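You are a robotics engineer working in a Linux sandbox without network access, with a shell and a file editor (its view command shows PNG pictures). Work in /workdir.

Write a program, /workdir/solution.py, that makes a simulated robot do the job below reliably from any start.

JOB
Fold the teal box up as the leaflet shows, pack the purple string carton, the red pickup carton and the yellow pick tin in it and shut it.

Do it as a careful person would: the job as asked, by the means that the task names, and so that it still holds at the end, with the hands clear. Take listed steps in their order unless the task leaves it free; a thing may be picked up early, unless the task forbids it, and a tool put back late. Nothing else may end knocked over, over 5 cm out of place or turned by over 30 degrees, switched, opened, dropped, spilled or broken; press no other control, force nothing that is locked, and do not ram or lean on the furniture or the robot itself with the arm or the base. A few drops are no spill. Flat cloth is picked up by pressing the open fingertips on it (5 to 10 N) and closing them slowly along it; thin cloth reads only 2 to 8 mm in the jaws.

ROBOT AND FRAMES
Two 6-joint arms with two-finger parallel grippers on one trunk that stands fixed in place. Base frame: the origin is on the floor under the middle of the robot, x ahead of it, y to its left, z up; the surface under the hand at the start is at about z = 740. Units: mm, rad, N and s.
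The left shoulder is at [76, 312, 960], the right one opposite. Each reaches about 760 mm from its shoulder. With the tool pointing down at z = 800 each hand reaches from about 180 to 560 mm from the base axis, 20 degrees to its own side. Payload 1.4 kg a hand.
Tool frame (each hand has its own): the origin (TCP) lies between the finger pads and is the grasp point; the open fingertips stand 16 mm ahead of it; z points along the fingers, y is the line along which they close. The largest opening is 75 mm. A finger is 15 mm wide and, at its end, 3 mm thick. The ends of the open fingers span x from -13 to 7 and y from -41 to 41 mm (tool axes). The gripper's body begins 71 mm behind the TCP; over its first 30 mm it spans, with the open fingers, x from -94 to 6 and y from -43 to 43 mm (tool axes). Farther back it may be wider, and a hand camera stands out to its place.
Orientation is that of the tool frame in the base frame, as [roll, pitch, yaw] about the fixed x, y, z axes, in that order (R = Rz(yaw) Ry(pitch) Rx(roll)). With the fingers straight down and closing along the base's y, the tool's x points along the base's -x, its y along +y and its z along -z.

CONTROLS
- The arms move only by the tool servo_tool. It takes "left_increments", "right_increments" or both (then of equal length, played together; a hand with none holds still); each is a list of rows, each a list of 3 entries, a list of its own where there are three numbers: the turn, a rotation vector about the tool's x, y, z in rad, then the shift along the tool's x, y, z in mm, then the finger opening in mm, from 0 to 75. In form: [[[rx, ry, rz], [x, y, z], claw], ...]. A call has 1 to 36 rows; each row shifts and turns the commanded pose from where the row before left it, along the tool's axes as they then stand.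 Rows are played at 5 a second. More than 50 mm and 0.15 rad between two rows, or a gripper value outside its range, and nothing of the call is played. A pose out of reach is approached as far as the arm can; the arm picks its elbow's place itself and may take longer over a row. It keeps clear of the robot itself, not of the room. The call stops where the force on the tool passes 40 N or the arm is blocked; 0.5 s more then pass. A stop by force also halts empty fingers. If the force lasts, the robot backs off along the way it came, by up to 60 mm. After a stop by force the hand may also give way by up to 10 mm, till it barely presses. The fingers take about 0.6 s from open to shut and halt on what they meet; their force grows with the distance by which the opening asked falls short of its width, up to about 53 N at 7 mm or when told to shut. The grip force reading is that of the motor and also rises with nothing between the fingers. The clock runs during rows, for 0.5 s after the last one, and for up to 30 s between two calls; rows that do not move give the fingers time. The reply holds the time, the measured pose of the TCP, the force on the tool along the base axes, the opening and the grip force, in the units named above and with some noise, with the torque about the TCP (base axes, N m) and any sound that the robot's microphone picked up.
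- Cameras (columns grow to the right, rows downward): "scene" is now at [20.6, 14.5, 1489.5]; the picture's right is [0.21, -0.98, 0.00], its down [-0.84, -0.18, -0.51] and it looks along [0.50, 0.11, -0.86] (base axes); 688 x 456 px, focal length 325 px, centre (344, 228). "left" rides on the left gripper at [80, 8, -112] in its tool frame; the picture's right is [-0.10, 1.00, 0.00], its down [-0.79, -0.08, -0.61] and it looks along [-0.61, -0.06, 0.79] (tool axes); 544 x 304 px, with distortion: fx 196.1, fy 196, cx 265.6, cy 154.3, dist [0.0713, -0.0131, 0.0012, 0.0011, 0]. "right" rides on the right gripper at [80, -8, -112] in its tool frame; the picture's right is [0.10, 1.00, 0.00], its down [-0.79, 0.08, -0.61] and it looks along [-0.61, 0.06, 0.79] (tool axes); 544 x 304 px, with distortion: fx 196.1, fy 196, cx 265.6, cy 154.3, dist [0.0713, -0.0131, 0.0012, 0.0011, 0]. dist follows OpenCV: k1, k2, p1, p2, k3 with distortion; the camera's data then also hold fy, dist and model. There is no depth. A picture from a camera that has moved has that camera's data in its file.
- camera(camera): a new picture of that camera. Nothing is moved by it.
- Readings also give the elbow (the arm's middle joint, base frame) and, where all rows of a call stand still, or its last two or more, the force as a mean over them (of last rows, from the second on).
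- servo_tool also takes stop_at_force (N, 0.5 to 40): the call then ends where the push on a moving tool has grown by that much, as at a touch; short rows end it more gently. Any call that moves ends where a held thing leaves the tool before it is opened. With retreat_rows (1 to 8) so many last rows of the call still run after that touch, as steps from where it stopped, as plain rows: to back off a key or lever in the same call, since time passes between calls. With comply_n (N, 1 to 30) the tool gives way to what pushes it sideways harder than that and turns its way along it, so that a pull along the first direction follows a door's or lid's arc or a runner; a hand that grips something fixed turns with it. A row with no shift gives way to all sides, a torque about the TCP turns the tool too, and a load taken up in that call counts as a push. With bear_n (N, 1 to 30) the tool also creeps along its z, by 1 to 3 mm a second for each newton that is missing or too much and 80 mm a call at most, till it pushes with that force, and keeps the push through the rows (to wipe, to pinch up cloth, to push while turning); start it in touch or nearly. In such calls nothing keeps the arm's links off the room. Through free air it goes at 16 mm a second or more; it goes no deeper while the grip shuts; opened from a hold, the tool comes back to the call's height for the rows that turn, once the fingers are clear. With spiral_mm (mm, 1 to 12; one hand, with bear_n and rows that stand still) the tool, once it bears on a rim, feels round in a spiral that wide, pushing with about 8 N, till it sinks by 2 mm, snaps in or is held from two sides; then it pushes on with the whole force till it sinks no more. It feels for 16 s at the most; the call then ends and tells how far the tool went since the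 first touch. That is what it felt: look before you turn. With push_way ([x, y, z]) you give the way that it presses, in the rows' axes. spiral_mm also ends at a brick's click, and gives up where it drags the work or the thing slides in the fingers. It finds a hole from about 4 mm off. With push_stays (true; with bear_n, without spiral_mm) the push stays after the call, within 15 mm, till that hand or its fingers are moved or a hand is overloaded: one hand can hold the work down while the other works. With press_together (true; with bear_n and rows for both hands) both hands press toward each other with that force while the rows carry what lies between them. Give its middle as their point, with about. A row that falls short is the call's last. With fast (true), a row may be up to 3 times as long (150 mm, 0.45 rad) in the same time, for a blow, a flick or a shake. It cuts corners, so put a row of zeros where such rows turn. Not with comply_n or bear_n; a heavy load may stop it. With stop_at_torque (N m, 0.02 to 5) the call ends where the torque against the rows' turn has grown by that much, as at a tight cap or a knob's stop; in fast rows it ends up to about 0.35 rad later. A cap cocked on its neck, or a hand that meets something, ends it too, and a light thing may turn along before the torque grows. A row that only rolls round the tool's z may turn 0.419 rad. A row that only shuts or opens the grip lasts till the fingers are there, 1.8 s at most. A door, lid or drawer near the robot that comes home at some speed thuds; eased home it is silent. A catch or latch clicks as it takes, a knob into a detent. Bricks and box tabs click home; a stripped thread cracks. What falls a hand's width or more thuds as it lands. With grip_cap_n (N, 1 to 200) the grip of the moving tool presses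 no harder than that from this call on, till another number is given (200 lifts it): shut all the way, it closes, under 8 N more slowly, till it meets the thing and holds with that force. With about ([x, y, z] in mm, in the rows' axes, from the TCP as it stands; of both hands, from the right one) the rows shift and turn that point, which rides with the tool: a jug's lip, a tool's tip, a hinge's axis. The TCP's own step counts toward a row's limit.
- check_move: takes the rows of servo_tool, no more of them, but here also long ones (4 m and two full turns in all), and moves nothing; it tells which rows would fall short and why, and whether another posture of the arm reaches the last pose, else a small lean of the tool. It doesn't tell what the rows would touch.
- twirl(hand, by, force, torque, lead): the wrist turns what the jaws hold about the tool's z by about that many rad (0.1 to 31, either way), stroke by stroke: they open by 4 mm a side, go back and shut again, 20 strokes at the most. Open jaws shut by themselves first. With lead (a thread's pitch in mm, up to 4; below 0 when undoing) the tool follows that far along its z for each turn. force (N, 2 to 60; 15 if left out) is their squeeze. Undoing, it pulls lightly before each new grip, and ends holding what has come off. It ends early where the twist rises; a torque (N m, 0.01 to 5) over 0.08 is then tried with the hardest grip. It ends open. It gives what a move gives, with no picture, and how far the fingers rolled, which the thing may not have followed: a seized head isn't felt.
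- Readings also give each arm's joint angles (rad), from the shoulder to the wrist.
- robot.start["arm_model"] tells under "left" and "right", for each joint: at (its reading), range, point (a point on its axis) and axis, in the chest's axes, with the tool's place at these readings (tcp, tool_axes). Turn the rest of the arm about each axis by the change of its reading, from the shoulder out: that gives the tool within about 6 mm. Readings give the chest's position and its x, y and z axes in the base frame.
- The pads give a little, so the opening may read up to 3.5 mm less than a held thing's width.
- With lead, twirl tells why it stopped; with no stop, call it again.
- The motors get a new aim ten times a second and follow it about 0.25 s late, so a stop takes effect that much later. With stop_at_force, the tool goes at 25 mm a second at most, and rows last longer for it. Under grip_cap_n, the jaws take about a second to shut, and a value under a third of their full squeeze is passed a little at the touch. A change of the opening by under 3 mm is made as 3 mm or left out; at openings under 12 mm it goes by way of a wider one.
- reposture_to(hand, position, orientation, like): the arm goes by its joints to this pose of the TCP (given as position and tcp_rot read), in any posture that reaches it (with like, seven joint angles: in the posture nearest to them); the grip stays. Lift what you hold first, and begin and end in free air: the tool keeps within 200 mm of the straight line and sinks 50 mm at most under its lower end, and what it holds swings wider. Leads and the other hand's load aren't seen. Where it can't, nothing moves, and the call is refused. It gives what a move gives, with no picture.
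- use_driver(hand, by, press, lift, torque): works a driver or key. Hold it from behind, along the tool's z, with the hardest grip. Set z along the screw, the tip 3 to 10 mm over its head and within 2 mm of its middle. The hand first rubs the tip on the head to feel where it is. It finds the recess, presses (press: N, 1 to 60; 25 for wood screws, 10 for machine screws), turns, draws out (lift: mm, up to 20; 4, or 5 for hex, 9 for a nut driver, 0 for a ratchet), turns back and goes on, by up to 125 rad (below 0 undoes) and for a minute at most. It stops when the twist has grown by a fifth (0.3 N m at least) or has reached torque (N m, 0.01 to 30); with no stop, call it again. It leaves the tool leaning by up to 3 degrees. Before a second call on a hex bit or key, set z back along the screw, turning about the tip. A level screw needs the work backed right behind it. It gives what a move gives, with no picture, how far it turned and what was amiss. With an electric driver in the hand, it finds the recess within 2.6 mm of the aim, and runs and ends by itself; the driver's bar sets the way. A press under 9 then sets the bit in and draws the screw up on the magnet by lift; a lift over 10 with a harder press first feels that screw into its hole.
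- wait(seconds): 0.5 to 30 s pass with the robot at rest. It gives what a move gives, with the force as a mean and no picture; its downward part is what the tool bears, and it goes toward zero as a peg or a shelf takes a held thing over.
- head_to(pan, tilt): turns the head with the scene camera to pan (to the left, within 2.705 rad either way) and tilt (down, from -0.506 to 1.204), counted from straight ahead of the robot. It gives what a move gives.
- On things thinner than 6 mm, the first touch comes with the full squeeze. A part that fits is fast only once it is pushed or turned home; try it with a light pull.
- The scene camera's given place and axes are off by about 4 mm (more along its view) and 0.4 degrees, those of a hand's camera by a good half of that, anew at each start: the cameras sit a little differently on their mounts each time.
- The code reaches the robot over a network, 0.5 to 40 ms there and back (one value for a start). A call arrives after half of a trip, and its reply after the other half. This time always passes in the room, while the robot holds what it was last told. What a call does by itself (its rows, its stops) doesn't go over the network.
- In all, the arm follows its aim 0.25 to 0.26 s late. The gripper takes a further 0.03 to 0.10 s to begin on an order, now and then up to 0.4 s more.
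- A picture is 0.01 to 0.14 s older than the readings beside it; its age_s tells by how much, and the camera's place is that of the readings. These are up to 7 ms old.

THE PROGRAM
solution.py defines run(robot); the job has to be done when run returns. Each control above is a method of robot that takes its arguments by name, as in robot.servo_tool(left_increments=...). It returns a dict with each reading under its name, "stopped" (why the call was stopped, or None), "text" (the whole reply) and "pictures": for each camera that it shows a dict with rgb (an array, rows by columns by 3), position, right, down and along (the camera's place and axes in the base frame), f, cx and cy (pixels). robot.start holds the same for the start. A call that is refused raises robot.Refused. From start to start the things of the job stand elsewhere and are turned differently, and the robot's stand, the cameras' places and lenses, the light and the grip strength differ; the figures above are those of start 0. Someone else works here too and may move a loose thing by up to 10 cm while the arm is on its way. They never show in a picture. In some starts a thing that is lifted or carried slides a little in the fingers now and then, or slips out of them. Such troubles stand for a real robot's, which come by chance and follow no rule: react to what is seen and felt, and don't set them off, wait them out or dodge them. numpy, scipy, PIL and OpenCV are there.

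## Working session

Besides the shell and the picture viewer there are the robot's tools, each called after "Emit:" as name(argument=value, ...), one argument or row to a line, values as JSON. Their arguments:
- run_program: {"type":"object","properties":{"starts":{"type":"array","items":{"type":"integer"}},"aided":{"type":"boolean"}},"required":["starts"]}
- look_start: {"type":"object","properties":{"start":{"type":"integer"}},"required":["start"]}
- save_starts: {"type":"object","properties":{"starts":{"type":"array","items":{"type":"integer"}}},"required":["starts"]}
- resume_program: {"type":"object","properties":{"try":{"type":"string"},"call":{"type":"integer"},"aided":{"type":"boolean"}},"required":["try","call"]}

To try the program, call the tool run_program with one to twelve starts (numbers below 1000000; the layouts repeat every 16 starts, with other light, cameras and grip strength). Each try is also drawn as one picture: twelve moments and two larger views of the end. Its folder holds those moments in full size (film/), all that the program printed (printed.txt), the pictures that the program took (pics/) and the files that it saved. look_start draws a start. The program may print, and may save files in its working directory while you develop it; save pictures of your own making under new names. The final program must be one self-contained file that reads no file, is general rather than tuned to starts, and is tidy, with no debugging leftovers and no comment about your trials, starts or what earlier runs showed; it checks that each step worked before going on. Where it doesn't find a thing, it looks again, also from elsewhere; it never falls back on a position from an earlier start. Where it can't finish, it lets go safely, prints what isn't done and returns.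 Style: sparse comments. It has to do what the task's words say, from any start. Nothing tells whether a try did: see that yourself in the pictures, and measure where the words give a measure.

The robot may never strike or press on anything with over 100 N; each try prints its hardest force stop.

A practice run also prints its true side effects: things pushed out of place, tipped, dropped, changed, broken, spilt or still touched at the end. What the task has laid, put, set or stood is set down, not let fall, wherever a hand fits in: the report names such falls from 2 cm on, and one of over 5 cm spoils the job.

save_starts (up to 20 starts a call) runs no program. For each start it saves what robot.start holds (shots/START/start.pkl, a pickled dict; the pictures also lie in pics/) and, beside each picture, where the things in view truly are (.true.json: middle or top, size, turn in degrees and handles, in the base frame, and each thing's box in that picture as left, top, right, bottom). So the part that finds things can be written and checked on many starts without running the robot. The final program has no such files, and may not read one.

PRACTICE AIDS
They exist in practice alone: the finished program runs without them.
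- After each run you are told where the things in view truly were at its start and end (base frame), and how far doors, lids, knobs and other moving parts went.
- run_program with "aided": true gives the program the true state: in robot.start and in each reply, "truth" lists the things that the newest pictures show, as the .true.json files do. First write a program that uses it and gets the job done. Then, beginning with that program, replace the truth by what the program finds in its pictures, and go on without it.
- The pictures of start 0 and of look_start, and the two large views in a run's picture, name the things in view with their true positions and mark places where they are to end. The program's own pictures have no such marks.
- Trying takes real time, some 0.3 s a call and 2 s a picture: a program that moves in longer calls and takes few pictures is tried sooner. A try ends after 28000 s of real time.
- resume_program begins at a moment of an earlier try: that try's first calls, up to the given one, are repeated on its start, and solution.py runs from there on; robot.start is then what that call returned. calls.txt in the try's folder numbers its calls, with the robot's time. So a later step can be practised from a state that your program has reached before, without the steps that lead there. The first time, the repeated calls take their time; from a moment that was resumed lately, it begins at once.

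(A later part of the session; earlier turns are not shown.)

```bash
cd /workdir; ls runs/002_start0 runs/002_start0/pics; grep -v "^{'name" runs/002_start0/printed.txt | head -90 | cut -c1-400; cat runs/002_start0/calls.txt | cut -c1-200
```

```text
runs/002_start0:
calls.txt
film
film.png
pics
printed.txt
solution.py

runs/002_start0/pics:
000_left.json
000_left.png
000_right.json
000_right.png
000_scene.json
000_scene.png
003_scene.json
003_scene.png
005_right.json
005_right.png
008_right.json
008_right.png
010_right.json
010_right.png
012_right.json
012_right.png
014_right.json
014_right.png
017_right.json
017_right.png
019_right.json
019_right.png
022_right.json
022_right.png
024_right.json
024_right.png
027_right.json
027_right.png
['Refused', 'start']
right cmd [ 250 -480 1000] err [-0.8 -1.1 -1.1] rot [-0.8  0.2 -0.1] F [-2.6, 2.8, -2.2] None
clock: 3.3
left_position: [246.9, 480.2, 1014.2]
left_tcp_rot: [3.128, 0.0, 3.14]
left_contact_force: [0.5, 0.1, 0.3]
left_torque: [0.02, -0.01, -0.01]
left_width: 75.0
left_finger_force: 0.2
left_joint angles: [-0.656, 0.079, 0.0, 1.609, 1.447, 1.583, -0.658]
left_elbow: [91.8, 324.7, 1223.0]
right_position: [249.2, -481.1, 998.9]
right_tcp_rot: [-3.127, -0.003, 3.14]
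right_contact_force: [-2.6, 2.8, -2.2]
right_torque: [-0.08, 0.02, -0.06]
right_width: 75.0
right_finger_force: 0.1
right_joint angles: [-0.653, 0.084, 0.0, 1.663, 1.389, 1.583, -0.651]
right_elbow: [94.0, -326.0, 1222.9]
right joints allow a turn about the tool's z of: [2.967, -1.396]
chest position: [0.1, 0.1, 960.0]
chest axes: [[1.0, 0.0, 0.0], [0.0, 1.0, 0.0], [0.0, 0.0, 1.0]]
head pan, tilt: [0.215, 1.033]
dict_keys(['stopped', 'text', 'clock', 'left_position', 'left_tcp_rot', 'left_contact_force', 'left_torque', 'left_width', 'left_finger_force', 'left_joint angles', 'left_elbow', 'right_position', 'right_tcp_rot', 'right_contact_force', 'right_torque', 'right_width', 'right_finger_force', 'right_joint angles', 'right_elbow', "right joints allow a turn about the tool's z of", 'chest position', 'che
clock: 4.6
left_position: [246.9, 480.3, 1014.2]
left_tcp_rot: [3.128, 0.0, 3.14]
left_contact_force: [0.5, -0.2, -0.1]
left_torque: [0.0, 0.04, 0.02]
left_width: 75.0
left_finger_force: 0.3
left_joint angles: [-0.656, 0.079, 0.0, 1.609, 1.447, 1.583, -0.658]
left_elbow: [91.8, 324.7, 1223.0]
right_position: [249.6, -481.3, 1000.2]
right_tcp_rot: [-3.127, -0.002, 3.14]
right_contact_force: [-1.4, 0.8, -0.9]
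right_torque: [-0.08, 0.03, -0.03]
right_width: 75.0
right_finger_force: 0.0
right_joint angles: [-0.653, 0.086, 0.0, 1.656, 1.393, 1.583, -0.651]
right_elbow: [94.0, -326.0, 1222.9]
chest position: [0.1, 0.1, 960.0]
chest axes: [[1.0, 0.0, 0.0], [0.0, 1.0, 0.0], [0.0, 0.0, 1.0]]
head pan, tilt: [-0.199, 0.949]
taken
dict_keys(['stopped', 'text', 'taken', 'truth', 'pictures'])
right cmd [ 560 -120 1000] err [-0.9 -3.   0.7] rot [ 0.1  0.3 -0.3] F [-9.1, -5.1, -3.0] None
right cmd [ 660  -30 1000] err [-11.2 -10.6  -1.2] rot [0.1 0.8 0.1] F [-2.8, -3.0, 1.1] None
right cmd [660 -30 930] err [-11.7 -10.7  -7. ] rot [-0.2  1.4 -0.1] F [9.2, 4.0, 0.5] None
right cmd [ 660 -130 1000] err [-9.3 -8.8 -2.7] rot [-0.1  0.7 -0.1] F [-7.5, -1.9, -2.5] None
right cmd [ 660 -130  930] err [-10.8  -9.4   7. ] rot [ 0.1  0.1 -0.2] F [-6.1, -1.6, 1.3] None
right cmd [ 660 -230 1000] err [-10.6 -10.   -6.4] rot [-0.1  1.1 -0.1] F [7.7, 1.4, 1.6] None
right cmd [ 660 -230  930] err [-11.   -8.8   4.9] rot [-0.1  0.2 -0.1] F [2.1, 1.3, 1.6] None
right cmd [ 500 -120 1000] err [ 43.4 -48.8 -22.6] rot [ -0.1 -18.9   0.2] F [-2.6, -0.5, -0.4] None
right cmd [450   0 900] err [  91.5 -162.9   69.4] rot [  0.1 -37.9   0.2] F [-2.7, -1.3, -0.5] None
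right cmd [ 450 -120  900] err [  90.6 -161.9   64.6] rot [  0.1 -37.2   0.1] F [5.2, 0.3, 1.6] None
right cmd [ 450 -300  900] err [  89.8 -147.5   69.9] rot [ -0.2 -38.1   0. ] F [-4.2, 0.9, 0.4] None
1 3.3 s servo_tool
2 4.6 s head_to
3 4.7 s camera
4 8.4 s servo_tool
5 8.4 s camera
6 10.0 s servo_tool
7 10.1 s camera
8 11.2 s servo_tool
9 11.2 s camera
10 12.7 s servo_tool
11 12.7 s camera
12 13.8 s servo_tool
13 13.9 s camera
14 15.4 s servo_tool
15 15.4 s camera
16 16.5 s servo_tool
17 16.6 s camera
18 18.3 s servo_tool
19 19.0 s servo_tool
20 19.0 s camera
21 20.4 s servo_tool
22 20.4 s camera
23 22.1 s servo_tool
24 22.1 s camera
```

```bash
cd /workdir/runs/002_start0/pics; python3 -c "
import cv2,numpy as np
ims=[cv2.imread(f'{i:03d}_right.png')[::-1,::-1] for i in (5,8,10,12,14,17)]
m=np.vstack([np.hstack(ims[0:2]),np.hstack(ims[2:4]),np.hstack(ims[4:6])])
cv2.imwrite('/tmp/a.png',m)
s=cv2.imread('003_scene.png'); cv2.imwrite('/tmp/b.png',cv2.resize(s[:380,130:560],None,fx=3,fy=3,interpolation=cv2.INTER_CUBIC))
"
```

```text
(no output)
```

View /tmp/a.png

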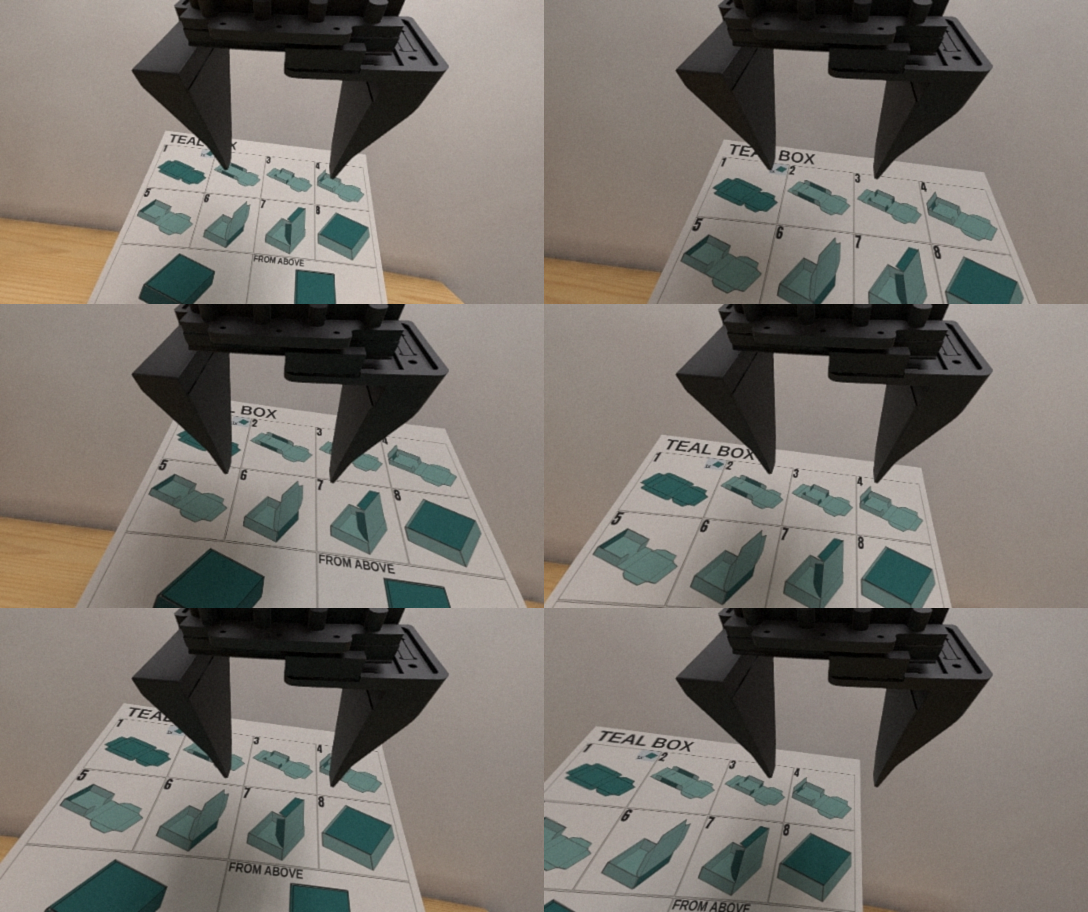

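View /tmp/b.png

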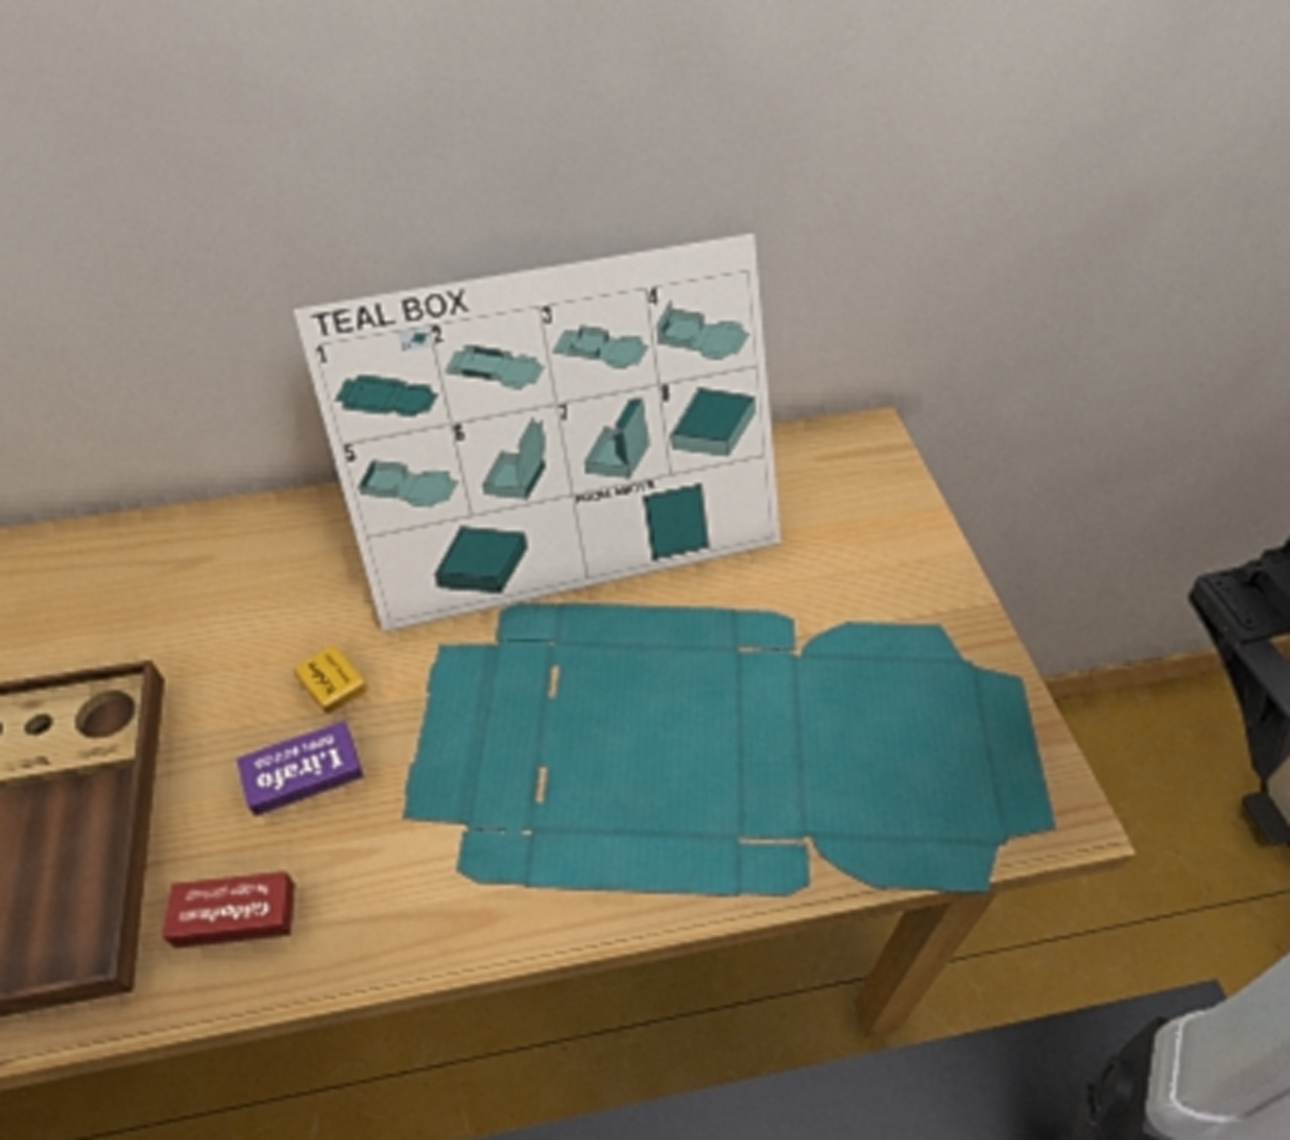

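```bash
cd /workdir/runs/002_start0/pics; python3 -c "
import cv2,numpy as np
a=cv2.imread('012_right.png')[::-1,::-1]; b=cv2.imread('010_right.png')[::-1,::-1]
A=cv2.resize(a[140:304,40:420],None,fx=3.6,fy=3.6,interpolation=cv2.INTER_LANCZOS4)
B=cv2.resize(b[150:270,120:500],None,fx=3.6,fy=3.6,interpolation=cv2.INTER_LANCZOS4)
m=np.vstack([A,B]); m=np.clip(m*1.6,0,255).astype('uint8')
cv2.imwrite('/tmp/a.png',m)
"; grep "^{'name" ../printed.txt | cut -c1-260
```

```text
{'name': 'teal box', 'centre': [500.0, -110.0, 741.0], 'size': [203.0, 183.0, 3.0], 'yaw': 166.0, 'tilt': 0, 'foot_top_z': [740.0, 743.0]}
{'name': 'purple string carton', 'centre': [521.0, 194.0, 750.0], 'size': [98.0, 54.0, 20.0], 'yaw': 102.0, 'tilt': 0, 'foot_top_z': [740.0, 760.0]}
{'name': 'teal box inside', 'top': [500.0, -112.0, 743.0], 'size': [176.0, 146.0], 'yaw': 166.0}
{'name': 'red pickup carton', 'centre': [395.0, 247.0, 753.0], 'size': [92.0, 46.0, 26.0], 'yaw': 86.0, 'tilt': 0, 'foot_top_z': [740.0, 766.0]}
{'name': 'yellow pick tin', 'centre': [615.0, 166.0, 749.0], 'size': [60.0, 46.0, 18.0], 'yaw': 29.0, 'tilt': 0, 'foot_top_z': [740.0, 758.0]}
{'name': 'teal box lid flap', 'centre': [418.0, -440.0, 741.0], 'handles': [[415.0, -454.0, 741.0]], 'moves': 'turns', 'axis': [-0.97, 0.24, 0.0], 'pivot': [424.0, -418.0, 741.0], 'now': 0.0, 'shut_open': [90.0, 0.0]}
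{'name': 'teal box right lid wing', 'centre': [329.0, -310.0, 741.0], 'handles': [[311.0, -318.0, 741.0]], 'moves': 'turns', 'axis': [0.24, 0.97, 0.0], 'pivot': [350.0, -311.0, 741.0], 'now': 0.0, 'shut_open': [90.0, 0.0]}
{'name': 'teal box lid', 'centre': [444.0, -335.0, 741.0], 'moves': 'turns', 'axis': [-0.97, 0.24, 0.0], 'pivot': [465.0, -251.0, 741.0], 'now': 0.0, 'shut_open': [90.0, 0.0]}
{'name': 'caddy', 'centre': [500.0, 440.0, 756.0], 'size': [232.0, 308.0, 32.0], 'yaw': -90.0, 'tilt': 0, 'foot_top_z': [740.0, 772.0]}
{'name': 'teal box right back ear', 'centre': [348.0, -193.0, 741.0], 'handles': [[346.0, -216.0, 741.0]], 'moves': 'turns', 'axis': [-0.97, 0.24, 0.0], 'pivot': [354.0, -165.0, 741.0], 'now': 0.0, 'shut_open': [90.0, 0.0]}
{'name': 'teal box left lid wing', 'centre': [558.0, -367.0, 741.0], 'handles': [[571.0, -382.0, 741.0]], 'moves': 'turns', 'axis': [-0.24, -0.97, 0.0], 'pivot': [539.0, -358.0, 741.0], 'now': 0.0, 'shut_open': [90.0, 0.0]}
{'name': 'teal box back wall', 'centre': [472.0, -225.0, 741.0], 'moves': 'turns', 'axis': [-0.97, 0.24, 0.0], 'pivot': [478.0, -199.0, 741.0], 'now': -0.0, 'shut_open': [90.0, 0.0]}
```

View /tmp/a.png

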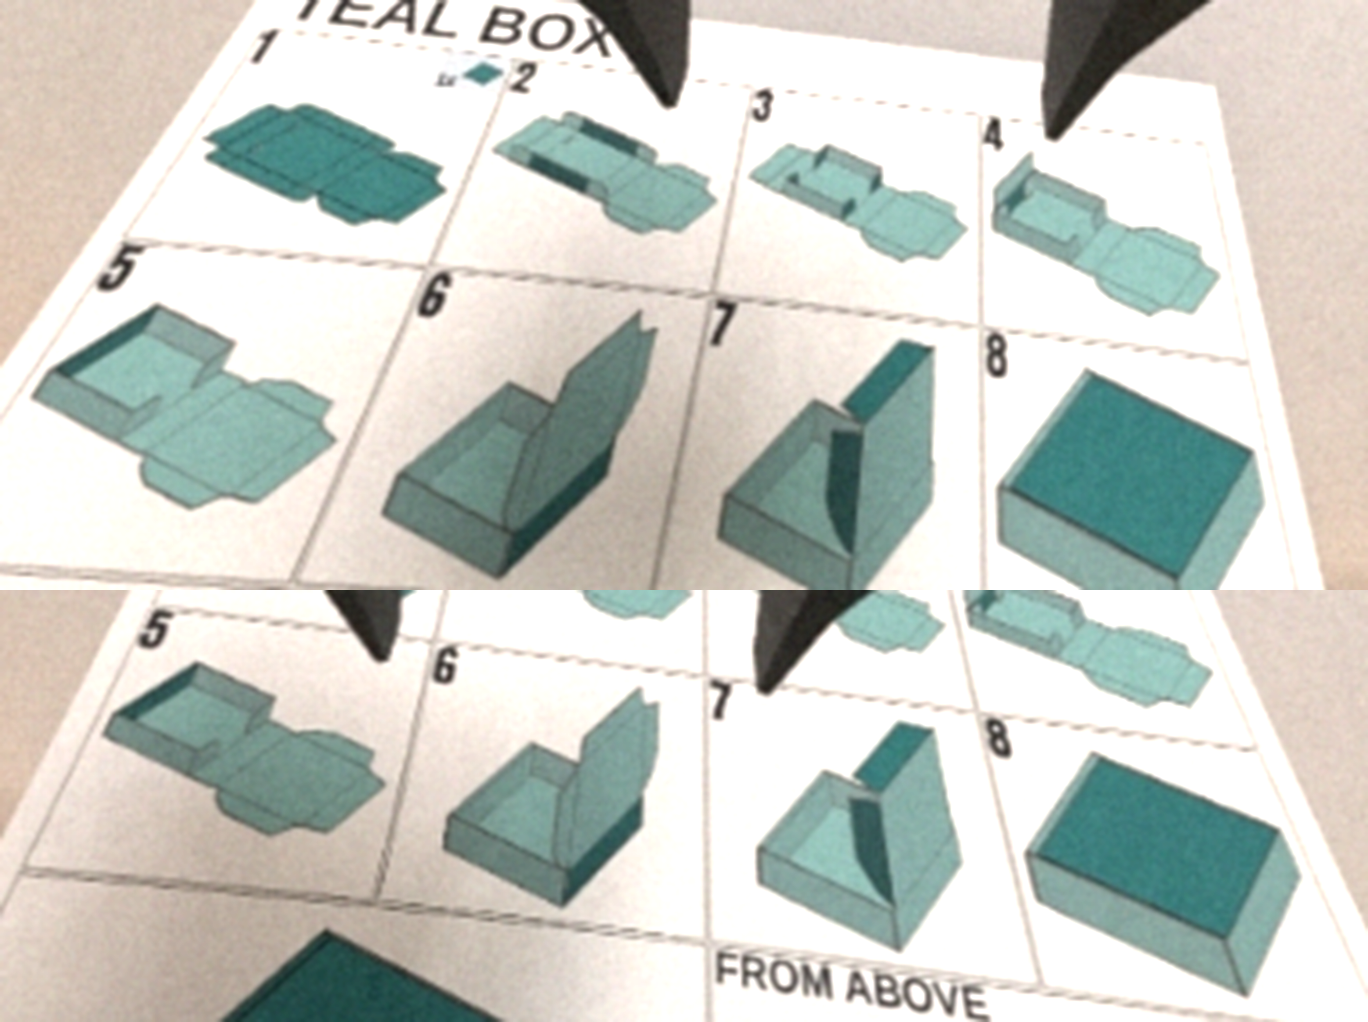

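```bash
cd /workdir; python3 -c "
import pkgutil;print(sorted(m.name for m in pkgutil.iter_modules() if 'site-packages' in str(m.module_finder)))"; which gcc g++ cc
cat > dev/geo.py <<'EOF'
import json,numpy as np,collections
acc=collections.defaultdict(list)
for i in range(16):
    T={}
    for c in('scene','left','right'):
        for t in json.load(open(f'shots/{i}/pics/000_{c}.true.json'))['things']: T[t['name']]=t
    b=T['teal box']; a=np.radians(b['yaw']-180); R=np.array([[np.cos(a),-np.sin(a)],[np.sin(a),np.cos(a)]])
    for n,t in T.items():
        if 'pivot' in t:
            for k in('pivot','centre'): acc[n,k].append(R.T@(np.array(t[k][:2])-b['centre'][:2]))
            if 'handles' in t: acc[n,'handle'].append(R.T@(np.array(t['handles'][0][:2])-b['centre'][:2]))
        elif 'centre' in t and n!='teal box': acc[n,'c'].append(R.T@(np.array(t['centre'][:2])-b['centre'][:2]))
for k,v in sorted(acc.items()): print(k,len(v),np.round(np.mean(v,0),1),np.round(np.std(v,0),1))
EOF
python3 dev/geo.py
python3 - <<'EOF'
import pickle,numpy as np
from scipy.spatial.transform import Rotation as Rot
for st in (0,5):
  s=pickle.load(open(f'/workdir/shots/{st}/start.pkl','rb'))
  for h in('left','right'):
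    m=s['arm_model'][h]; P=np.array(m['point']+[m['tcp']]); A=np.array(m['axis']); T=np.array(m['tool_axes']).T
    for j in range(7):
        if j==2: continue
        R=Rot.from_rotvec(-A[j]*m['at'][j]).as_matrix()
        P[j+1:]=(P[j+1:]-P[j])@R.T+P[j]; A[j+1:]=A[j+1:]@R.T; T=R@T
    print(h,np.round(P,1).tolist(),np.round(A,3).tolist(),np.round(T,3).tolist())
EOF
```

```text
['OpenGL', 'PIL', 'absl', 'etils', 'fsspec', 'glfw', 'importlib_resources', 'mujoco', 'numpy', 'scipy', 'typing_extensions', 'zipp']
('caddy', 'c') 8 [  3.1 537.9] [82.  24.2]
('purple string carton', 'c') 16 [ 20.1 314. ] [98.  30.6]
('red pickup carton', 'c') 16 [-98.  276.6] [90.5 47.2]
('teal box back wall', 'centre') 16 [   0.  -118.4] [0.8 0.3]
('teal box back wall', 'pivot') 16 [  0.2 -91.7] [0.6 0.4]
('teal box front wall', 'centre') 16 [ -0.  118.1] [0.7 0.3]
('teal box front wall', 'pivot') 16 [ 0.1 91.5] [0.7 0.4]
('teal box inner wall', 'centre') 16 [ -0.  177.5] [1.1 0.3]
('teal box inner wall', 'handle') 16 [ -0.  195.6] [1.2 0.3]
('teal box inner wall', 'pivot') 16 [ -0.  151.4] [0.8 0.3]
('teal box left back ear', 'centre') 9 [ 128.  -117.5] [0.6 0.8]
('teal box left back ear', 'handle') 9 [ 117.5 -140.2] [0.6 0.7]
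('teal box left back ear', 'pivot') 9 [128.8 -88.2] [0.6 0.9]
('teal box left front ear', 'centre') 7 [128.  117.4] [0.5 0.7]
('teal box left front ear', 'handle') 7 [117.6 140.1] [0.7 0.7]
('teal box left front ear', 'pivot') 7 [128.9  88.1] [0.3 0.7]
('teal box left side', 'centre') 16 [128.3   0.2] [0.4 0.7]
('teal box left side', 'pivot') 16 [ 1.015e+02 -1.000e-01] [0.4 0.6]
('teal box lid', 'centre') 11 [   0.5 -231.5] [1.1 0.3]
('teal box lid', 'pivot') 11 [   0.3 -144.9] [0.7 0.3]
('teal box right back ear', 'centre') 16 [-127.9 -117.7] [0.8 0.8]
('teal box right back ear', 'handle') 16 [-123.8 -140.4] [0.9 0.8]
('teal box right back ear', 'pivot') 16 [-128.7  -88.4] [0.6 0.7]
('teal box right front ear', 'centre') 16 [-128.   117.4] [0.7 0.7]
('teal box right front ear', 'handle') 16 [-123.7  139.9] [0.9 0.7]
('teal box right front ear', 'pivot') 16 [-128.7   87.9] [0.7 0.7]
('teal box right lid wing', 'centre') 13 [-117.6 -235.1] [1.4 0.8]
('teal box right lid wing', 'handle') 13 [-133.6 -247.5] [1.3 1. ]
('teal box right lid wing', 'pivot') 13 [ -96.8 -231.5] [1.2 0.6]
('teal box right side', 'centre') 16 [-1.281e+02 -1.000e-01] [0.4 0.7]
('teal box right side', 'pivot') 16 [-1.016e+02 -1.000e-01] [0.4 0.6]
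('teal box wall top', 'centre') 16 [  0.  148.1] [0.8 0.4]
('teal box wall top', 'pivot') 16 [-1.000e-01  1.446e+02] [0.9 0.4]
('yellow pick tin', 'c') 16 [ 94.9 294.7] [106.1  55.5]
left [[60.0, 300.0, -40.9], [80.0, 299.9, 0.0], [80.0, 299.9, 0.0], [80.0, 299.9, 264.0], [19.9, 300.0, 509.0], [-19.6, 300.0, 583.0], [19.9, 264.7, 583.0], [63.9, 133.6, 583.0]] [[0.0, 0.0, -1.0], [0.0, 1.0, 0.0], [0.0, 0.0, 0.0], [0.0, 1.0, -0.0], [0.0, 1.0, 0.0], [-1.0, 0.0, -0.0], [0.0, 1.0, 0.0]] [[1.0, -0.0, -0.0], [-0.0, -0.0, -1.0], [0.0, 1.0, -0.0]]
right [[60.0, -300.0, -40.9], [80.0, -300.0, 0.0], [80.0, -300.0, 0.0], [80.0, -299.9, 264.0], [20.0, -300.0, 509.0], [-19.5, -300.0, 583.0], [20.0, -264.7, 583.0], [64.0, -133.7, 583.0]] [[0.0, 0.0, 1.0], [-0.0, 1.0, 0.0], [0.0, 0.0, 0.0], [-0.0, 1.0, -0.0], [-0.0, 1.0, 0.0], [1.0, 0.0, 0.0], [-0.0, 1.0, -0.0]] [[1.0, 0.0, -0.0], [0.0, -0.0, 1.0], [0.0, -1.0, -0.0]]
left [[60.0, 300.0, -40.9], [80.0, 300.0, 0.0], [80.0, 300.0, 0.0], [79.9, 300.0, 264.0], [20.0, 300.0, 509.0], [-19.5, 300.0, 583.0], [20.0, 264.7, 583.0], [64.0, 133.7, 582.9]] [[0.0, 0.0, -1.0], [-0.0, 1.0, 0.0], [0.0, 0.0, 0.0], [-0.0, 1.0, 0.0], [-0.0, 1.0, -0.0], [-1.0, -0.0, 0.0], [-0.0, 1.0, -0.0]] [[1.0, 0.0, 0.0], [0.0, 0.0, -1.0], [0.0, 1.0, 0.0]]
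right [[60.0, -300.0, -40.9], [80.0, -300.0, -0.0], [80.0, -300.0, -0.0], [80.0, -299.9, 264.0], [20.0, -300.0, 509.0], [-19.5, -300.0, 583.0], [20.0, -264.6, 583.0], [64.0, -133.7, 583.1]] [[0.0, 0.0, 1.0], [0.0, 1.0, 0.0], [0.0, 0.0, 0.0], [0.0, 1.0, -0.0], [0.0, 1.0, 0.0], [1.0, -0.0, -0.0], [-0.0, 1.0, -0.0]] [[1.0, 0.0, -0.0], [0.0, -0.0, 1.0], [0.0, -1.0, -0.0]]which: no gcc in (/usr/local/sbin:/usr/local/bin:/usr/sbin:/usr/bin:/sbin:/bin)
which: no g++ in (/usr/local/sbin:/usr/local/bin:/usr/sbin:/usr/bin:/sbin:/bin)
which: no cc in (/usr/local/sbin:/usr/local/bin:/usr/sbin:/usr/bin:/sbin:/bin)
```

```bash
cd /workdir
cat > dev/lib0.py <<'EOF'
import numpy as np, cv2, json, pickle
from scipy.spatial.transform import Rotation as Rot
np.set_printoptions(suppress=True, precision=2, linewidth=200)
def rpy(r): return Rot.from_euler('xyz', r).as_matrix()
def rv(v): return cv2.Rodrigues(np.asarray(v, float))[0]
def logr(R): return Rot.from_matrix(R).as_rotvec()
DOWN = np.diag([-1., 1., -1.])
def Rz(d): return rv([0, 0, np.radians(d)])
def Ry(d): return rv([0, np.radians(d), 0])
def Rx(d): return rv([np.radians(d), 0, 0])
V = lambda *a: np.array(a, float)
SIDE = {'left': 1, 'right': -1}
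LIM = np.array([[-2.583, 3.019], [-1.536, 2.059], [0.035, 3.054], [-1.536, 1.536], [0.035, 3.107], [-2.059, 2.059]])
def chain(h):
    s = SIDE[h]
    P = np.array([[60, 300 * s, 919], [80, 300 * s, 960], [80, 300 * s, 1224], [20, 300 * s, 1469], [20, 300 * s, 1543], [20, 300 * s, 1543]], float)
    A = np.array([[0, 0, -s], [0, 1, 0], [0, 1, 0], [0, 1, 0], [-s, 0, 0], [0, 1, 0]], float)
    return P, A, V(64, 133.7 * s, 1543), np.array([[1, 0, 0], [0, 0, -s], [0, s, 0]], float)
def fk(h, q, full=False):
    P, A, p, T = chain(h); R = np.eye(3); t = np.zeros(3); pts = []; axs = []
    for j in range(6):
        pts.append(R @ P[j] + t); axs.append(R @ A[j])
        Q = rv(A[j] * q[j]); t = t + R @ (P[j] - Q @ P[j]); R = R @ Q
    if full: return R @ p + t, R @ T, np.array(pts), np.array(axs)
    return R @ p + t, R @ T
def ik(h, p, R):
    s = SIDE[h]
    w = p - 166.3 * R[:, 2] - 44 * R[:, 0] - V(60, 300 * s, 960)
    a = np.arctan2(w[1], w[0]); c, n = np.cos(a), np.sin(a)
    M = np.array([[c, n, 0], [-n, c, 0], [0, 0, 1]]) @ R @ chain(h)[3].T
    b = np.arccos(np.clip(M[1, 1], -1, 1)); k = -s
    phi = np.arctan2(k * M[0, 1], k * M[2, 1]); q6 = np.arctan2(k * M[1, 0], -k * M[1, 2])
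    r = np.hypot(w[0], w[1]) - 20 - 74 * np.sin(phi); z = w[2] - 74 * np.cos(phi)
    L = np.hypot(60, 245); d = np.hypot(r, z)
    ce = (d * d - 264 ** 2 - L * L) / (2 * 264 * L); e = np.arccos(np.clip(ce, -1, 1))
    q2 = np.arctan2(r, z) - np.arctan2(L * np.sin(e), 264 + L * np.cos(e)); q3 = e + np.arctan2(60, 245)
    q4 = (phi - q2 - q3 + np.pi) % (2 * np.pi) - np.pi
    q = V(-s * a, q2, q3, q4, b, q6)
    return q, min((q - LIM[:, 0]).min(), (LIM[:, 1] - q).min(), (264 + L - d) / 100)

class Bot:
    def __init__(s, robot):
        s.r = robot; s.last = robot.start; s.log = []; s.shots = []
        s.cmd = {h: s.pose(h) for h in ('left', 'right')}
        s.truth = {}
        s.see(robot.start)
    def see(s, r):
        for t in r.get('truth', []): s.truth[t['name']] = t
    def frame(s):
        t = s.truth['teal box']; return V(t['centre'][0], t['centre'][1], 740), Rz(t['yaw'] - 180)
    def angles(s):
        return {k[9:]: t['now'] for k, t in s.truth.items() if 'now' in t and abs(t['now']) > 0.6}, s.truth['teal box']['centre'], s.truth['teal box']['yaw'], s.truth['teal box']['tilt']
    def q(s, h): return np.delete(s.last[h + '_joint angles'], 2)
    def pose(s, h):
        return np.array(s.last[h + '_position'], float), rpy(s.last[h + '_tcp_rot'])
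    def shot(s, cam, tag=''):
        r = s.r.camera(camera=cam); s.see(r)
        s.shots.append(dict(cam=cam, tag=tag, pic=r['pictures'][cam], truth=r.get('truth'), cmd=dict(s.cmd), last={k: v for k, v in s.last.items() if k not in ('pictures', 'truth', 'scene', 'left', 'right')}))
        return r['pictures'][cam]
    def save(s): pickle.dump(s.shots, open('shots.pkl', 'wb'))
    def rows(s, h, p, R, g, n):
        p0, R0 = s.cmd[h]; w = logr(R0.T @ R); out = []; Rk = R0
        for k in range(n):
            out.append([(w / n).tolist(), (Rk.T @ (p - p0) / n).tolist(), float(g)])
            Rk = Rk @ rv(w / n)
            m = ik(h, p0 + (p - p0) * (k + 1) / n, Rk)[1]
            if m < 0: print('!! unreachable', h, k, n, m)
        return out
    def move(s, step=30, turn=0.12, rest=0, **t):
        kw = t.pop('kw', {})
        n = 1
        for h, (p, R, g) in t.items():
            p0, R0 = s.cmd[h]
            n = max(n, int(np.ceil(np.linalg.norm(np.array(p) - p0) / step)), int(np.ceil(np.linalg.norm(logr(R0.T @ R)) / turn)))
        rows = {h + '_increments': s.rows(h, np.array(p, float), R, g, n) + [[[0, 0, 0], [0, 0, 0], float(g)]] * rest for h, (p, R, g) in t.items()}
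        for i in range(0, n + rest, 36):
            s.last = s.r.servo_tool(**{k: v[i:i + 36] for k, v in rows.items()}, **kw)
            if s.last['stopped']: break
        for h, (p, R, g) in t.items():
            s.cmd[h] = (np.array(p, float), R)
            q, Q = s.pose(h)
            print(h, 'cmd', np.round(p, 1), 'err', np.round(q - p, 1), 'rot', np.round(np.degrees(logr(Q @ R.T)), 1), 'F', s.last[h + '_contact_force'], 'w', s.last[h + '_width'], s.last['stopped'] or '')
            if s.last['stopped']: s.cmd[h] = (q, Q)
        return s.last
EOF
cat > /tmp/t.py <<'EOF'
import sys; sys.path.insert(0,'/workdir/dev')
from lib0 import *
for st in (0,2,5):
  s=pickle.load(open(f'/workdir/shots/{st}/start.pkl','rb'))
  for h in('left','right'):
    q=np.delete(s[h+'_joint angles'],2); p,R=fk(h,q)
    print(p-s[h+'_position'],np.degrees(logr(R.T@rpy(s[h+'_tcp_rot']))),ik(h,p,R)[0]-q, ik(h,p,R)[1])
EOF
python3 /tmp/t.py
cat > dev/e2.py <<'EOF'
def run(robot):
    b = Bot(robot)
    o, B = b.frame()
    b.move(right=([250, -480, 1000], DOWN, 75), left=([250, 480, 1000], DOWN, 75))
    b.last = robot.head_to(pan=np.arctan2(o[1] - 60, o[0]), tilt=1.05)
    b.shot('scene')
    rng = np.random.default_rng(1)
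    for h in ('right', 'left'):
        n = 0
        while n < 14:
            p = o + B @ V(rng.uniform(-120, 140), rng.uniform(-300, 200), rng.uniform(60, 170))
            a = np.degrees(np.arctan2(p[1] - 300 * SIDE[h], p[0] - 60))
            R = Rz(a) @ Ry(rng.uniform(-45, 15)) @ Rx(rng.uniform(-25, 25)) @ Rz(rng.uniform(-90, 90)) @ DOWN
            p0, R0 = b.cmd[h]; w = logr(R0.T @ R)
            if min(ik(h, p0 + (p - p0) * t, R0 @ rv(w * t))[1] for t in np.linspace(.1, 1, 10)) < .08: continue
            n += 1
            b.move(rest=2, **{h: (p, R, 75)})
            b.shot(h)
        b.move(**{h: (b.cmd[h][0] + V(0, 0, 60), b.cmd[h][1], 75)})
        b.move(**{h: ([250, 480 * SIDE[h], 1000], DOWN, 75)})
    b.save()
EOF
cat dev/lib0.py dev/e2.py > solution.py
```

```text
[-0.15  0.06 -0.27] [ 0.01 -0.01 -0.09] [-0.  0. -0.  0.  0. -0.] 0.0889999999999973
[ 0.11 -0.12 -0.03] [-0.01 -0.09 -0.03] [ 0.  0. -0.  0.  0.  0.] 0.25499999999999945
[-0.28  0.56  0.14] [ 0.01 -0.02  0.09] [ 0.  0.  0. -0.  0.  0.] 0.29200000000000026
[ 0.15 -0.08  0.3 ] [0.07 0.07 0.03] [-0. -0.  0. -0.  0. -0.] 0.1660000000000017
[-0.1   0.01 -0.07] [ 0.01 -0.04  0.09] [ 0.  0. -0. -0.  0.  0.] 0.25000000000000044
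[ 0.31 -0.18 -0.42] [ 0.02 -0.03  0.08] [ 0.  0. -0.  0.  0.  0.] 0.266999999999999
```

Emit:
run_program(
  starts=[12,7],
  aided=true,
)

```text
start 12: the program ran to its end; ended at 106 s after 63 calls; force stops 0; side effects: none; picture: runs/003_start12/film.png
truly, at the start (base frame, mm): teal box middle [385.0, -103.0, 741.0], turned 175.0 degrees; purple string carton middle [433.0, 239.0, 750.0], turned 83.0 degrees; teal box inside top [384.0, -105.0, 743.0], turned 175.0 degrees; red pickup carton middle [308.0, 204.0, 753.0], turned 78.0 degrees; yellow pick tin middle [551.0, 213.0, 749.0], turned -179.0 degrees; teal box right side middle [257.0, -93.0, 741.0], turned to 0.0 degrees (shut 90.0, open 0.0); teal box right back ear middle [248.0, -210.0, 741.0], turned to 0.0 degrees (shut 90.0, open 0.0); teal box back wall middle [375.0, -221.0, 741.0], turned to -0.0 degrees (shut 90.0, open 0.0); teal box right front ear middle [266.0, 24.0, 741.0], turned to -0.0 degrees (shut 90.0, open 0.0); teal box front wall middle [394.0, 15.0, 741.0], turned to -0.0 degrees (shut 90.0, open 0.0); teal box inner wall middle [399.0, 74.0, 741.0], turned to -0.0 degrees (shut 90.0, open 0.0); teal box wall top middle [397.0, 45.0, 741.0], turned to -0.0 degrees (shut 90.0, open 0.0); teal box left side middle [512.0, -113.0, 741.0], turned to 0.0 degrees (shut 90.0, open 0.0); teal box left back ear middle [503.0, -230.0, 741.0], turned to 0.0 degrees (shut 90.0, open 0.0); teal box right lid wing middle [248.0, -328.0, 741.0], turned to 0.0 degrees (shut 90.0, open 0.0); teal box lid middle [366.0, -334.0, 741.0], turned to 0.0 degrees (shut 90.0, open 0.0)
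truly, at the end (base frame, mm): teal box middle [385.0, -103.0, 741.0], turned 175.0 degrees; purple string carton middle [433.0, 239.0, 750.0], turned 83.0 degrees; teal box inside top [384.0, -105.0, 743.0], turned 175.0 degrees; red pickup carton middle [308.0, 204.0, 753.0], turned 78.0 degrees; yellow pick tin middle [551.0, 213.0, 749.0], turned -179.0 degrees; teal box lid flap middle [357.0, -442.0, 741.0], turned to 0.0 degrees (shut 90.0, open 0.0); teal box right lid wing middle [248.0, -328.0, 741.0], turned to 0.0 degrees (shut 90.0, open 0.0); teal box lid middle [366.0, -334.0, 741.0], turned to 0.0 degrees (shut 90.0, open 0.0); caddy middle [450.0, 440.0, 756.0], turned -90.0 degrees; teal box left lid wing middle [483.0, -346.0, 741.0], turned to 0.0 degrees (shut 90.0, open 0.0); teal box right back ear middle [248.0, -210.0, 741.0], turned to 0.0 degrees (shut 90.0, open 0.0); teal box back wall middle [375.0, -221.0, 741.0], turned to -0.0 degrees (shut 90.0, open 0.0); teal box left back ear middle [503.0, -230.0, 741.0], turned to 0.0 degrees (shut 90.0, open 0.0)
truly, parts that move: teal box right side turns from 90 (shut) to 0 (open) degrees: 0 at the start, 0 to 0 on the way, 0 at the end; teal box right back ear turns from 90 (shut) to 0 (open) degrees: 0 at the start, 0 to 0 on the way, 0 at the end; teal box back wall turns from 90 (shut) to 0 (open) degrees: -0 at the start, -0 to -0 on the way, -0 at the end; teal box right front ear turns from 90 (shut) to 0 (open) degrees: -0 at the start, -0 to -0 on the way, -0 at the end; teal box front wall turns from 90 (shut) to 0 (open) degrees: -0 at the start, -0 to -0 on the way, -0 at the end; teal box inner wall turns from 90 (shut) to 0 (open) degrees: -0 at the start, -0 to -0 on the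 way, -0 at the end; teal box wall top turns from 90 (shut) to 0 (open) degrees: -0 at the start, -0 to -0 on the way, -0 at the end; teal box left side turns from 90 (shut) to 0 (open) degrees: 0 at the start, 0 to 0 on the way, 0 at the end
 0.3 -0.5  0.5] F [-2.7, -0.2, -0.8] w 74.9 
right cmd [313.3  13.5 875.2] err [0.5 0.7 1. ] rot [ 0.6 -0.1 -0.5] F [-1.4, -2.9, -0.5] w 74.9 
right cmd [ 292.4 -355.1  894.1] err [0.9 0.3 0.3] rot [-0.4 -0.5  0.4] F [-1.7, 0.5, 0.5] w 74.9 
right cmd [ 310.6 -394.1  871. ] err [1.1 0.5 1.4] rot [ 0.2 -0.1  0.2] F [0.7, -1.1, 0.3] w 74.9 
right cmd [322.9 -77.8 888.6] err [-0.6  0.9  0.9] rot [ 0.3 -0.1 -0.7] F [-6.0, -5.2, 0.1] w 74.9 
right cmd [ 489.5 -201.1  864.8] err [1.4 0.7 3.9] rot [ 0.1 -0.2 -0.3] F [-0.7, -0.3, 0.5] w 74.9 
right cmd [492.1  30.9 872.6] err [ 1.2 -1.6  2.6] rot [-0.1 -0.3 -0.1] F [-3.1, -2.1, 0.0] w 74.9 
right cmd [ 457.4 -379.   890.8] err [ 1.2  1.9 -1.9] rot [0.4 0.2 0.2] F [2.2, 0.1, 1.1] w 74.9 
right cmd [ 457.4 -379.   950.8] err [ 0.1  1.5 -3.3] rot [0.4 0.2 0.2] F [-1.6, -0.4, -3.2] w 74.9 
right cmd [ 250 -480 1000] err [ 1.5  2.3 -0.9] rot [ 0.4 -0.2 -0. ] F [-7.0, 4.3, -5.3] w 74.9 
left cmd [294.3 -78.4 841.8] err [-0.1  0.5  1.1] rot [-0.2 -0.   0.3] F [-0.5, 0.9, 0.2] w 74.9 
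left cmd [427.8  13.6 879.9] err [-0.3  0.4 -3.1] rot [0.7 0.1 0.4] F [8.2, -6.6, 0.1] w 74.9 
left cmd [404.6 -11.8 832.5] err [-0.4  0.8 -0.1] rot [-0.1 -0.1  0.2] F [2.5, -2.7, 0.2] w 74.9 
left cmd [431.5 -60.1 857.4] err [ 0.4  2.5 -3.6] rot [0.3 0.1 0.2] F [2.7, -0.7, -1.3] w 74.9 
left cmd [334.5  96.3 883.4] err [-0.1  0.4 -1.3] rot [0.2 0.2 0.5] F [1.4, -1.3, -0.3] w 74.9 
left cmd [366.4 -20.7 802.9] err [0.5 3.1 1. ] rot [ 0.2 -0.6  0. ] F [-2.1, 1.4, 0.3] w 74.9 
left cmd [494.3 -46.1 866.2] err [-0.7  1.5  2.1] rot [-0.4 -0.1  0.4] F [-2.0, 3.9, -0.3] w 74.9 
left cmd [300.7  86.5 859.4] err [-0.  -0.3 -1.3] rot [ 0.4 -0.  -0.3] F [5.8, -4.9, -0.7] w 74.9 
left cmd [ 301.5 -140.7  815.8] err [2.3 0.2 1.5] rot [ 0.1 -0.6  0.6] F [-1.5, 4.2, -0.3] w 74.9 
left cmd [380.4 -59.8 817.2] err [ 0.1  2.2 -3.9] rot [0.9 0.2 0.5] F [2.5, -1.5, -0.8] w 74.9 
left cmd [ 506.5 -102.4  812.8] err [-0.3  3.   1.3] rot [ 0.1  0.1 -0. ] F [-2.8, 2.5, 1.4] w 74.9 
left cmd [443.1 -61.5 818. ] err [-1.5  0.3 -5.1] rot [1.  0.  0.1] F [2.1, -1.2, -1.6] w 74.9 
left cmd [447.8  65.6 838.4] err [ 0.6  0.9 -2.2] rot [0.2 0.2 0.8] F [13.5, -5.5, -1.6] w 74.9 
left cmd [ 335.1 -123.6  861.3] err [-0.2 -0.1  2.5] rot [-0.1 -0.   0.1] F [-2.6, 2.4, -0.7] w 74.9 
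left cmd [ 335.1 -123.6  921.3] err [1.  0.1 3. ] rot [-0.1 -0.1  0.1] F [-2.7, 3.0, -3.1] w 74.9 
left cmd [ 250  480 1000] err [-3.4 -1.8  0.6] rot [ 0.  -0.4  0.6] F [-4.4, -4.5, -4.7] w 74.9

start 7: the program ran to its end; ended at 106 s after 63 calls; force stops 0; side effects: none; picture: runs/003_start7/film.png
truly, at the start (base frame, mm): teal box middle [412.0, -72.0, 741.0], turned 179.0 degrees; purple string carton middle [459.0, 192.0, 750.0], turned 60.0 degrees; teal box inside top [412.0, -74.0, 743.0], turned 179.0 degrees; red pickup carton middle [355.0, 230.0, 753.0], turned 75.0 degrees; yellow pick tin middle [587.0, 153.0, 749.0], turned -84.0 degrees; teal box right side middle [283.0, -71.0, 741.0], turned to 0.0 degrees (shut 90.0, open 0.0); teal box right back ear middle [283.0, -188.0, 741.0], turned to 0.0 degrees (shut 90.0, open 0.0); teal box back wall middle [411.0, -190.0, 741.0], turned to -0.0 degrees (shut 90.0, open 0.0); teal box right front ear middle [285.0, 47.0, 741.0], turned to -0.0 degrees (shut 90.0, open 0.0); teal box right lid wing middle [292.0, -306.0, 741.0], turned to 0.0 degrees (shut 90.0, open 0.0); teal box front wall middle [413.0, 46.0, 741.0], turned to -0.0 degrees (shut 90.0, open 0.0); teal box lid middle [409.0, -303.0, 741.0], turned to 0.0 degrees (shut 90.0, open 0.0); teal box wall top middle [413.0, 76.0, 741.0], turned to -0.0 degrees (shut 90.0, open 0.0); teal box left side middle [540.0, -73.0, 741.0], turned to 0.0 degrees (shut 90.0, open 0.0); teal box inner wall middle [413.0, 106.0, 741.0], turned to -0.0 degrees (shut 90.0, open 0.0); teal box left back ear middle [539.0, -191.0, 741.0], turned to 0.0 degrees (shut 90.0, open 0.0)
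truly, at the end (base frame, mm): teal box middle [412.0, -72.0, 741.0], turned 179.0 degrees; purple string carton middle [459.0, 192.0, 750.0], turned 60.0 degrees; teal box inside top [412.0, -74.0, 743.0], turned 179.0 degrees; red pickup carton middle [355.0, 230.0, 753.0], turned 75.0 degrees; yellow pick tin middle [587.0, 153.0, 749.0], turned -84.0 degrees; teal box lid flap middle [408.0, -412.0, 741.0], turned to 0.0 degrees (shut 90.0, open 0.0); teal box right lid wing middle [292.0, -306.0, 741.0], turned to 0.0 degrees (shut 90.0, open 0.0); caddy middle [450.0, 440.0, 756.0], turned -90.0 degrees; teal box lid middle [409.0, -303.0, 741.0], turned to 0.0 degrees (shut 90.0, open 0.0); teal box right back ear middle [283.0, -188.0, 741.0], turned to 0.0 degrees (shut 90.0, open 0.0); teal box left lid wing middle [527.0, -308.0, 741.0], turned to 0.0 degrees (shut 90.0, open 0.0); teal box back wall middle [411.0, -190.0, 741.0], turned to -0.0 degrees (shut 90.0, open 0.0)
truly, parts that move: teal box right side turns from 90 (shut) to 0 (open) degrees: 0 at the start, 0 to 0 on the way, 0 at the end; teal box right back ear turns from 90 (shut) to 0 (open) degrees: 0 at the start, 0 to 0 on the way, 0 at the end; teal box back wall turns from 90 (shut) to 0 (open) degrees: -0 at the start, -0 to -0 on the way, -0 at the end; teal box right front ear turns from 90 (shut) to 0 (open) degrees: -0 at the start, -0 to -0 on the way, -0 at the end; teal box right lid wing turns from 90 (shut) to 0 (open) degrees: 0 at the start, 0 to 0 on the way, 0 at the end; teal box front wall turns from 90 (shut) to 0 (open) degrees: -0 at the start, -0 to -0 on the way, -0 at the end; teal box lid turns from 90 (shut) to 0 (open) degrees: 0 at the start, 0 to 0 on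 the way, 0 at the end; teal box wall top turns from 90 (shut) to 0 (open) degrees: -0 at the start, -0 to -0 on the way, -0 at the end
.2 -0.4  0.3] F [-3.6, 0.5, -1.4] w 75.0 
right cmd [332.4  39.2 875.2] err [ 1.  -1.4  0.2] rot [ 0.6 -0.1 -0. ] F [-1.3, -3.5, -0.3] w 75.0 
right cmd [ 337.2 -330.   894.1] err [ 0.2 -1.1  0.6] rot [-0.1 -0.2  0.3] F [-2.1, 0.7, 0.3] w 75.0 
right cmd [ 358.1 -367.6  871. ] err [ 0.   0.6 -0.1] rot [0.3 0.2 0.5] F [1.4, -1.0, -0.4] w 75.0 
right cmd [ 523.1 -162.6  864.8] err [-0.7 -2.  -0.1] rot [-0.   0.3 -0.1] F [-1.9, 0.3, 0.0] w 75.0 
right cmd [509.5  69.1 872.6] err [ 2.1 -2.7  1.9] rot [-0.4 -0.4  0.1] F [-1.5, -0.7, 0.5] w 75.0 
right cmd [ 503.4 -342.3  890.8] err [ 0.1  0.8 -0.6] rot [0.1 0.5 0.1] F [2.8, -0.1, -0.6] w 75.0 
right cmd [ 468.1 -283.7  843.6] err [-0.5 -0.4 -0.3] rot [ 0.1  0.4 -0.3] F [1.9, 0.8, 0.0] w 75.0 
right cmd [ 468.1 -283.7  903.6] err [-0.3 -1.4 -1.4] rot [-0.1  0.3 -0.2] F [-0.3, -0.2, -2.5] w 75.0 
right cmd [ 250 -480 1000] err [0.9 1.  0.8] rot [-0.1 -0.2 -0.1] F [-0.5, 3.1, 0.0] w 75.0 
left cmd [319.8 -53.8 841.8] err [-1.2  0.5  0.3] rot [-0.3 -0.   0.3] F [-3.2, 5.2, -1.1] w 75.0 
left cmd [446.6  47.3 879.9] err [-1.1  1.2 -2.2] rot [0.2 0.2 0.3] F [1.9, -1.4, 0.4] w 75.0 
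left cmd [425.2  20.3 832.5] err [ 0.6 -0.2  1.8] rot [-0.2 -0.3  0.3] F [4.2, -3.8, 0.2] w 75.0 
left cmd [455.4 -25.9 857.4] err [ 0.1  0.9 -3.3] rot [ 0.2  0.5 -0.4] F [3.3, -0.5, 0.1] w 75.0 
left cmd [347.7 123.3 883.4] err [-0.7  0.4 -2.6] rot [0.1 0.4 0.4] F [1.3, -0.9, 0.5] w 75.0 
left cmd [ 390.4 -119.7  801.8] err [ 0.5 -0.1  1.9] rot [-0.   0.1  0.3] F [-2.1, 5.9, -0.4] w 75.0 
left cmd [387.7   8.8 802.9] err [-1.1  1.6 -2.5] rot [ 0.7 -0.1 -0.3] F [0.7, 0.2, 0.4] w 75.0 
left cmd [517.1  -7.6 866.2] err [0.6 0.3 0.6] rot [-0.2 -0.2  0.1] F [0.9, -0.7, 0.5] w 75.0 
left cmd [314.7 111.2 859.4] err [-1.9  0.5  0.2] rot [ 0.6 -0.1 -0.4] F [1.4, -2.0, -0.6] w 75.0 
left cmd [ 331.4 -115.4  815.8] err [1.2 0.9 2.7] rot [ 0.2 -0.5  0.1] F [-2.7, 4.7, -0.1] w 75.0 
left cmd [404.4 -29.3 817.2] err [ 2.2  0.2 -3.4] rot [0.6 0.1 0. ] F [2.3, -3.5, -0.1] w 75.0 
left cmd [533.1 -63.  812.8] err [1.6 2.  2.6] rot [ 0.2 -0.1 -0.2] F [-2.5, 2.6, 0.3] w 75.0 
left cmd [467.1 -26.5 818. ] err [-1.4 -0.3 -5.1] rot [ 0.5  0.1 -0.3] F [2.3, -0.5, -0.3] w 75.0 
left cmd [462.9 100.6 838.4] err [-1.8  1.2 -2.1] rot [0.2 0.4 0.3] F [4.2, -0.4, -1.4] w 75.0 
left cmd [462.9 100.6 898.4] err [-1.5  1.2 -2.2] rot [0.2 0.4 0.3] F [2.9, 0.4, -1.6] w 75.0 
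left cmd [ 250  480 1000] err [ 0.8 -2.1  1.2] rot [ 0.3 -0.2 -0.2] F [-1.1, -1.5, -2.9] w 75.0
```

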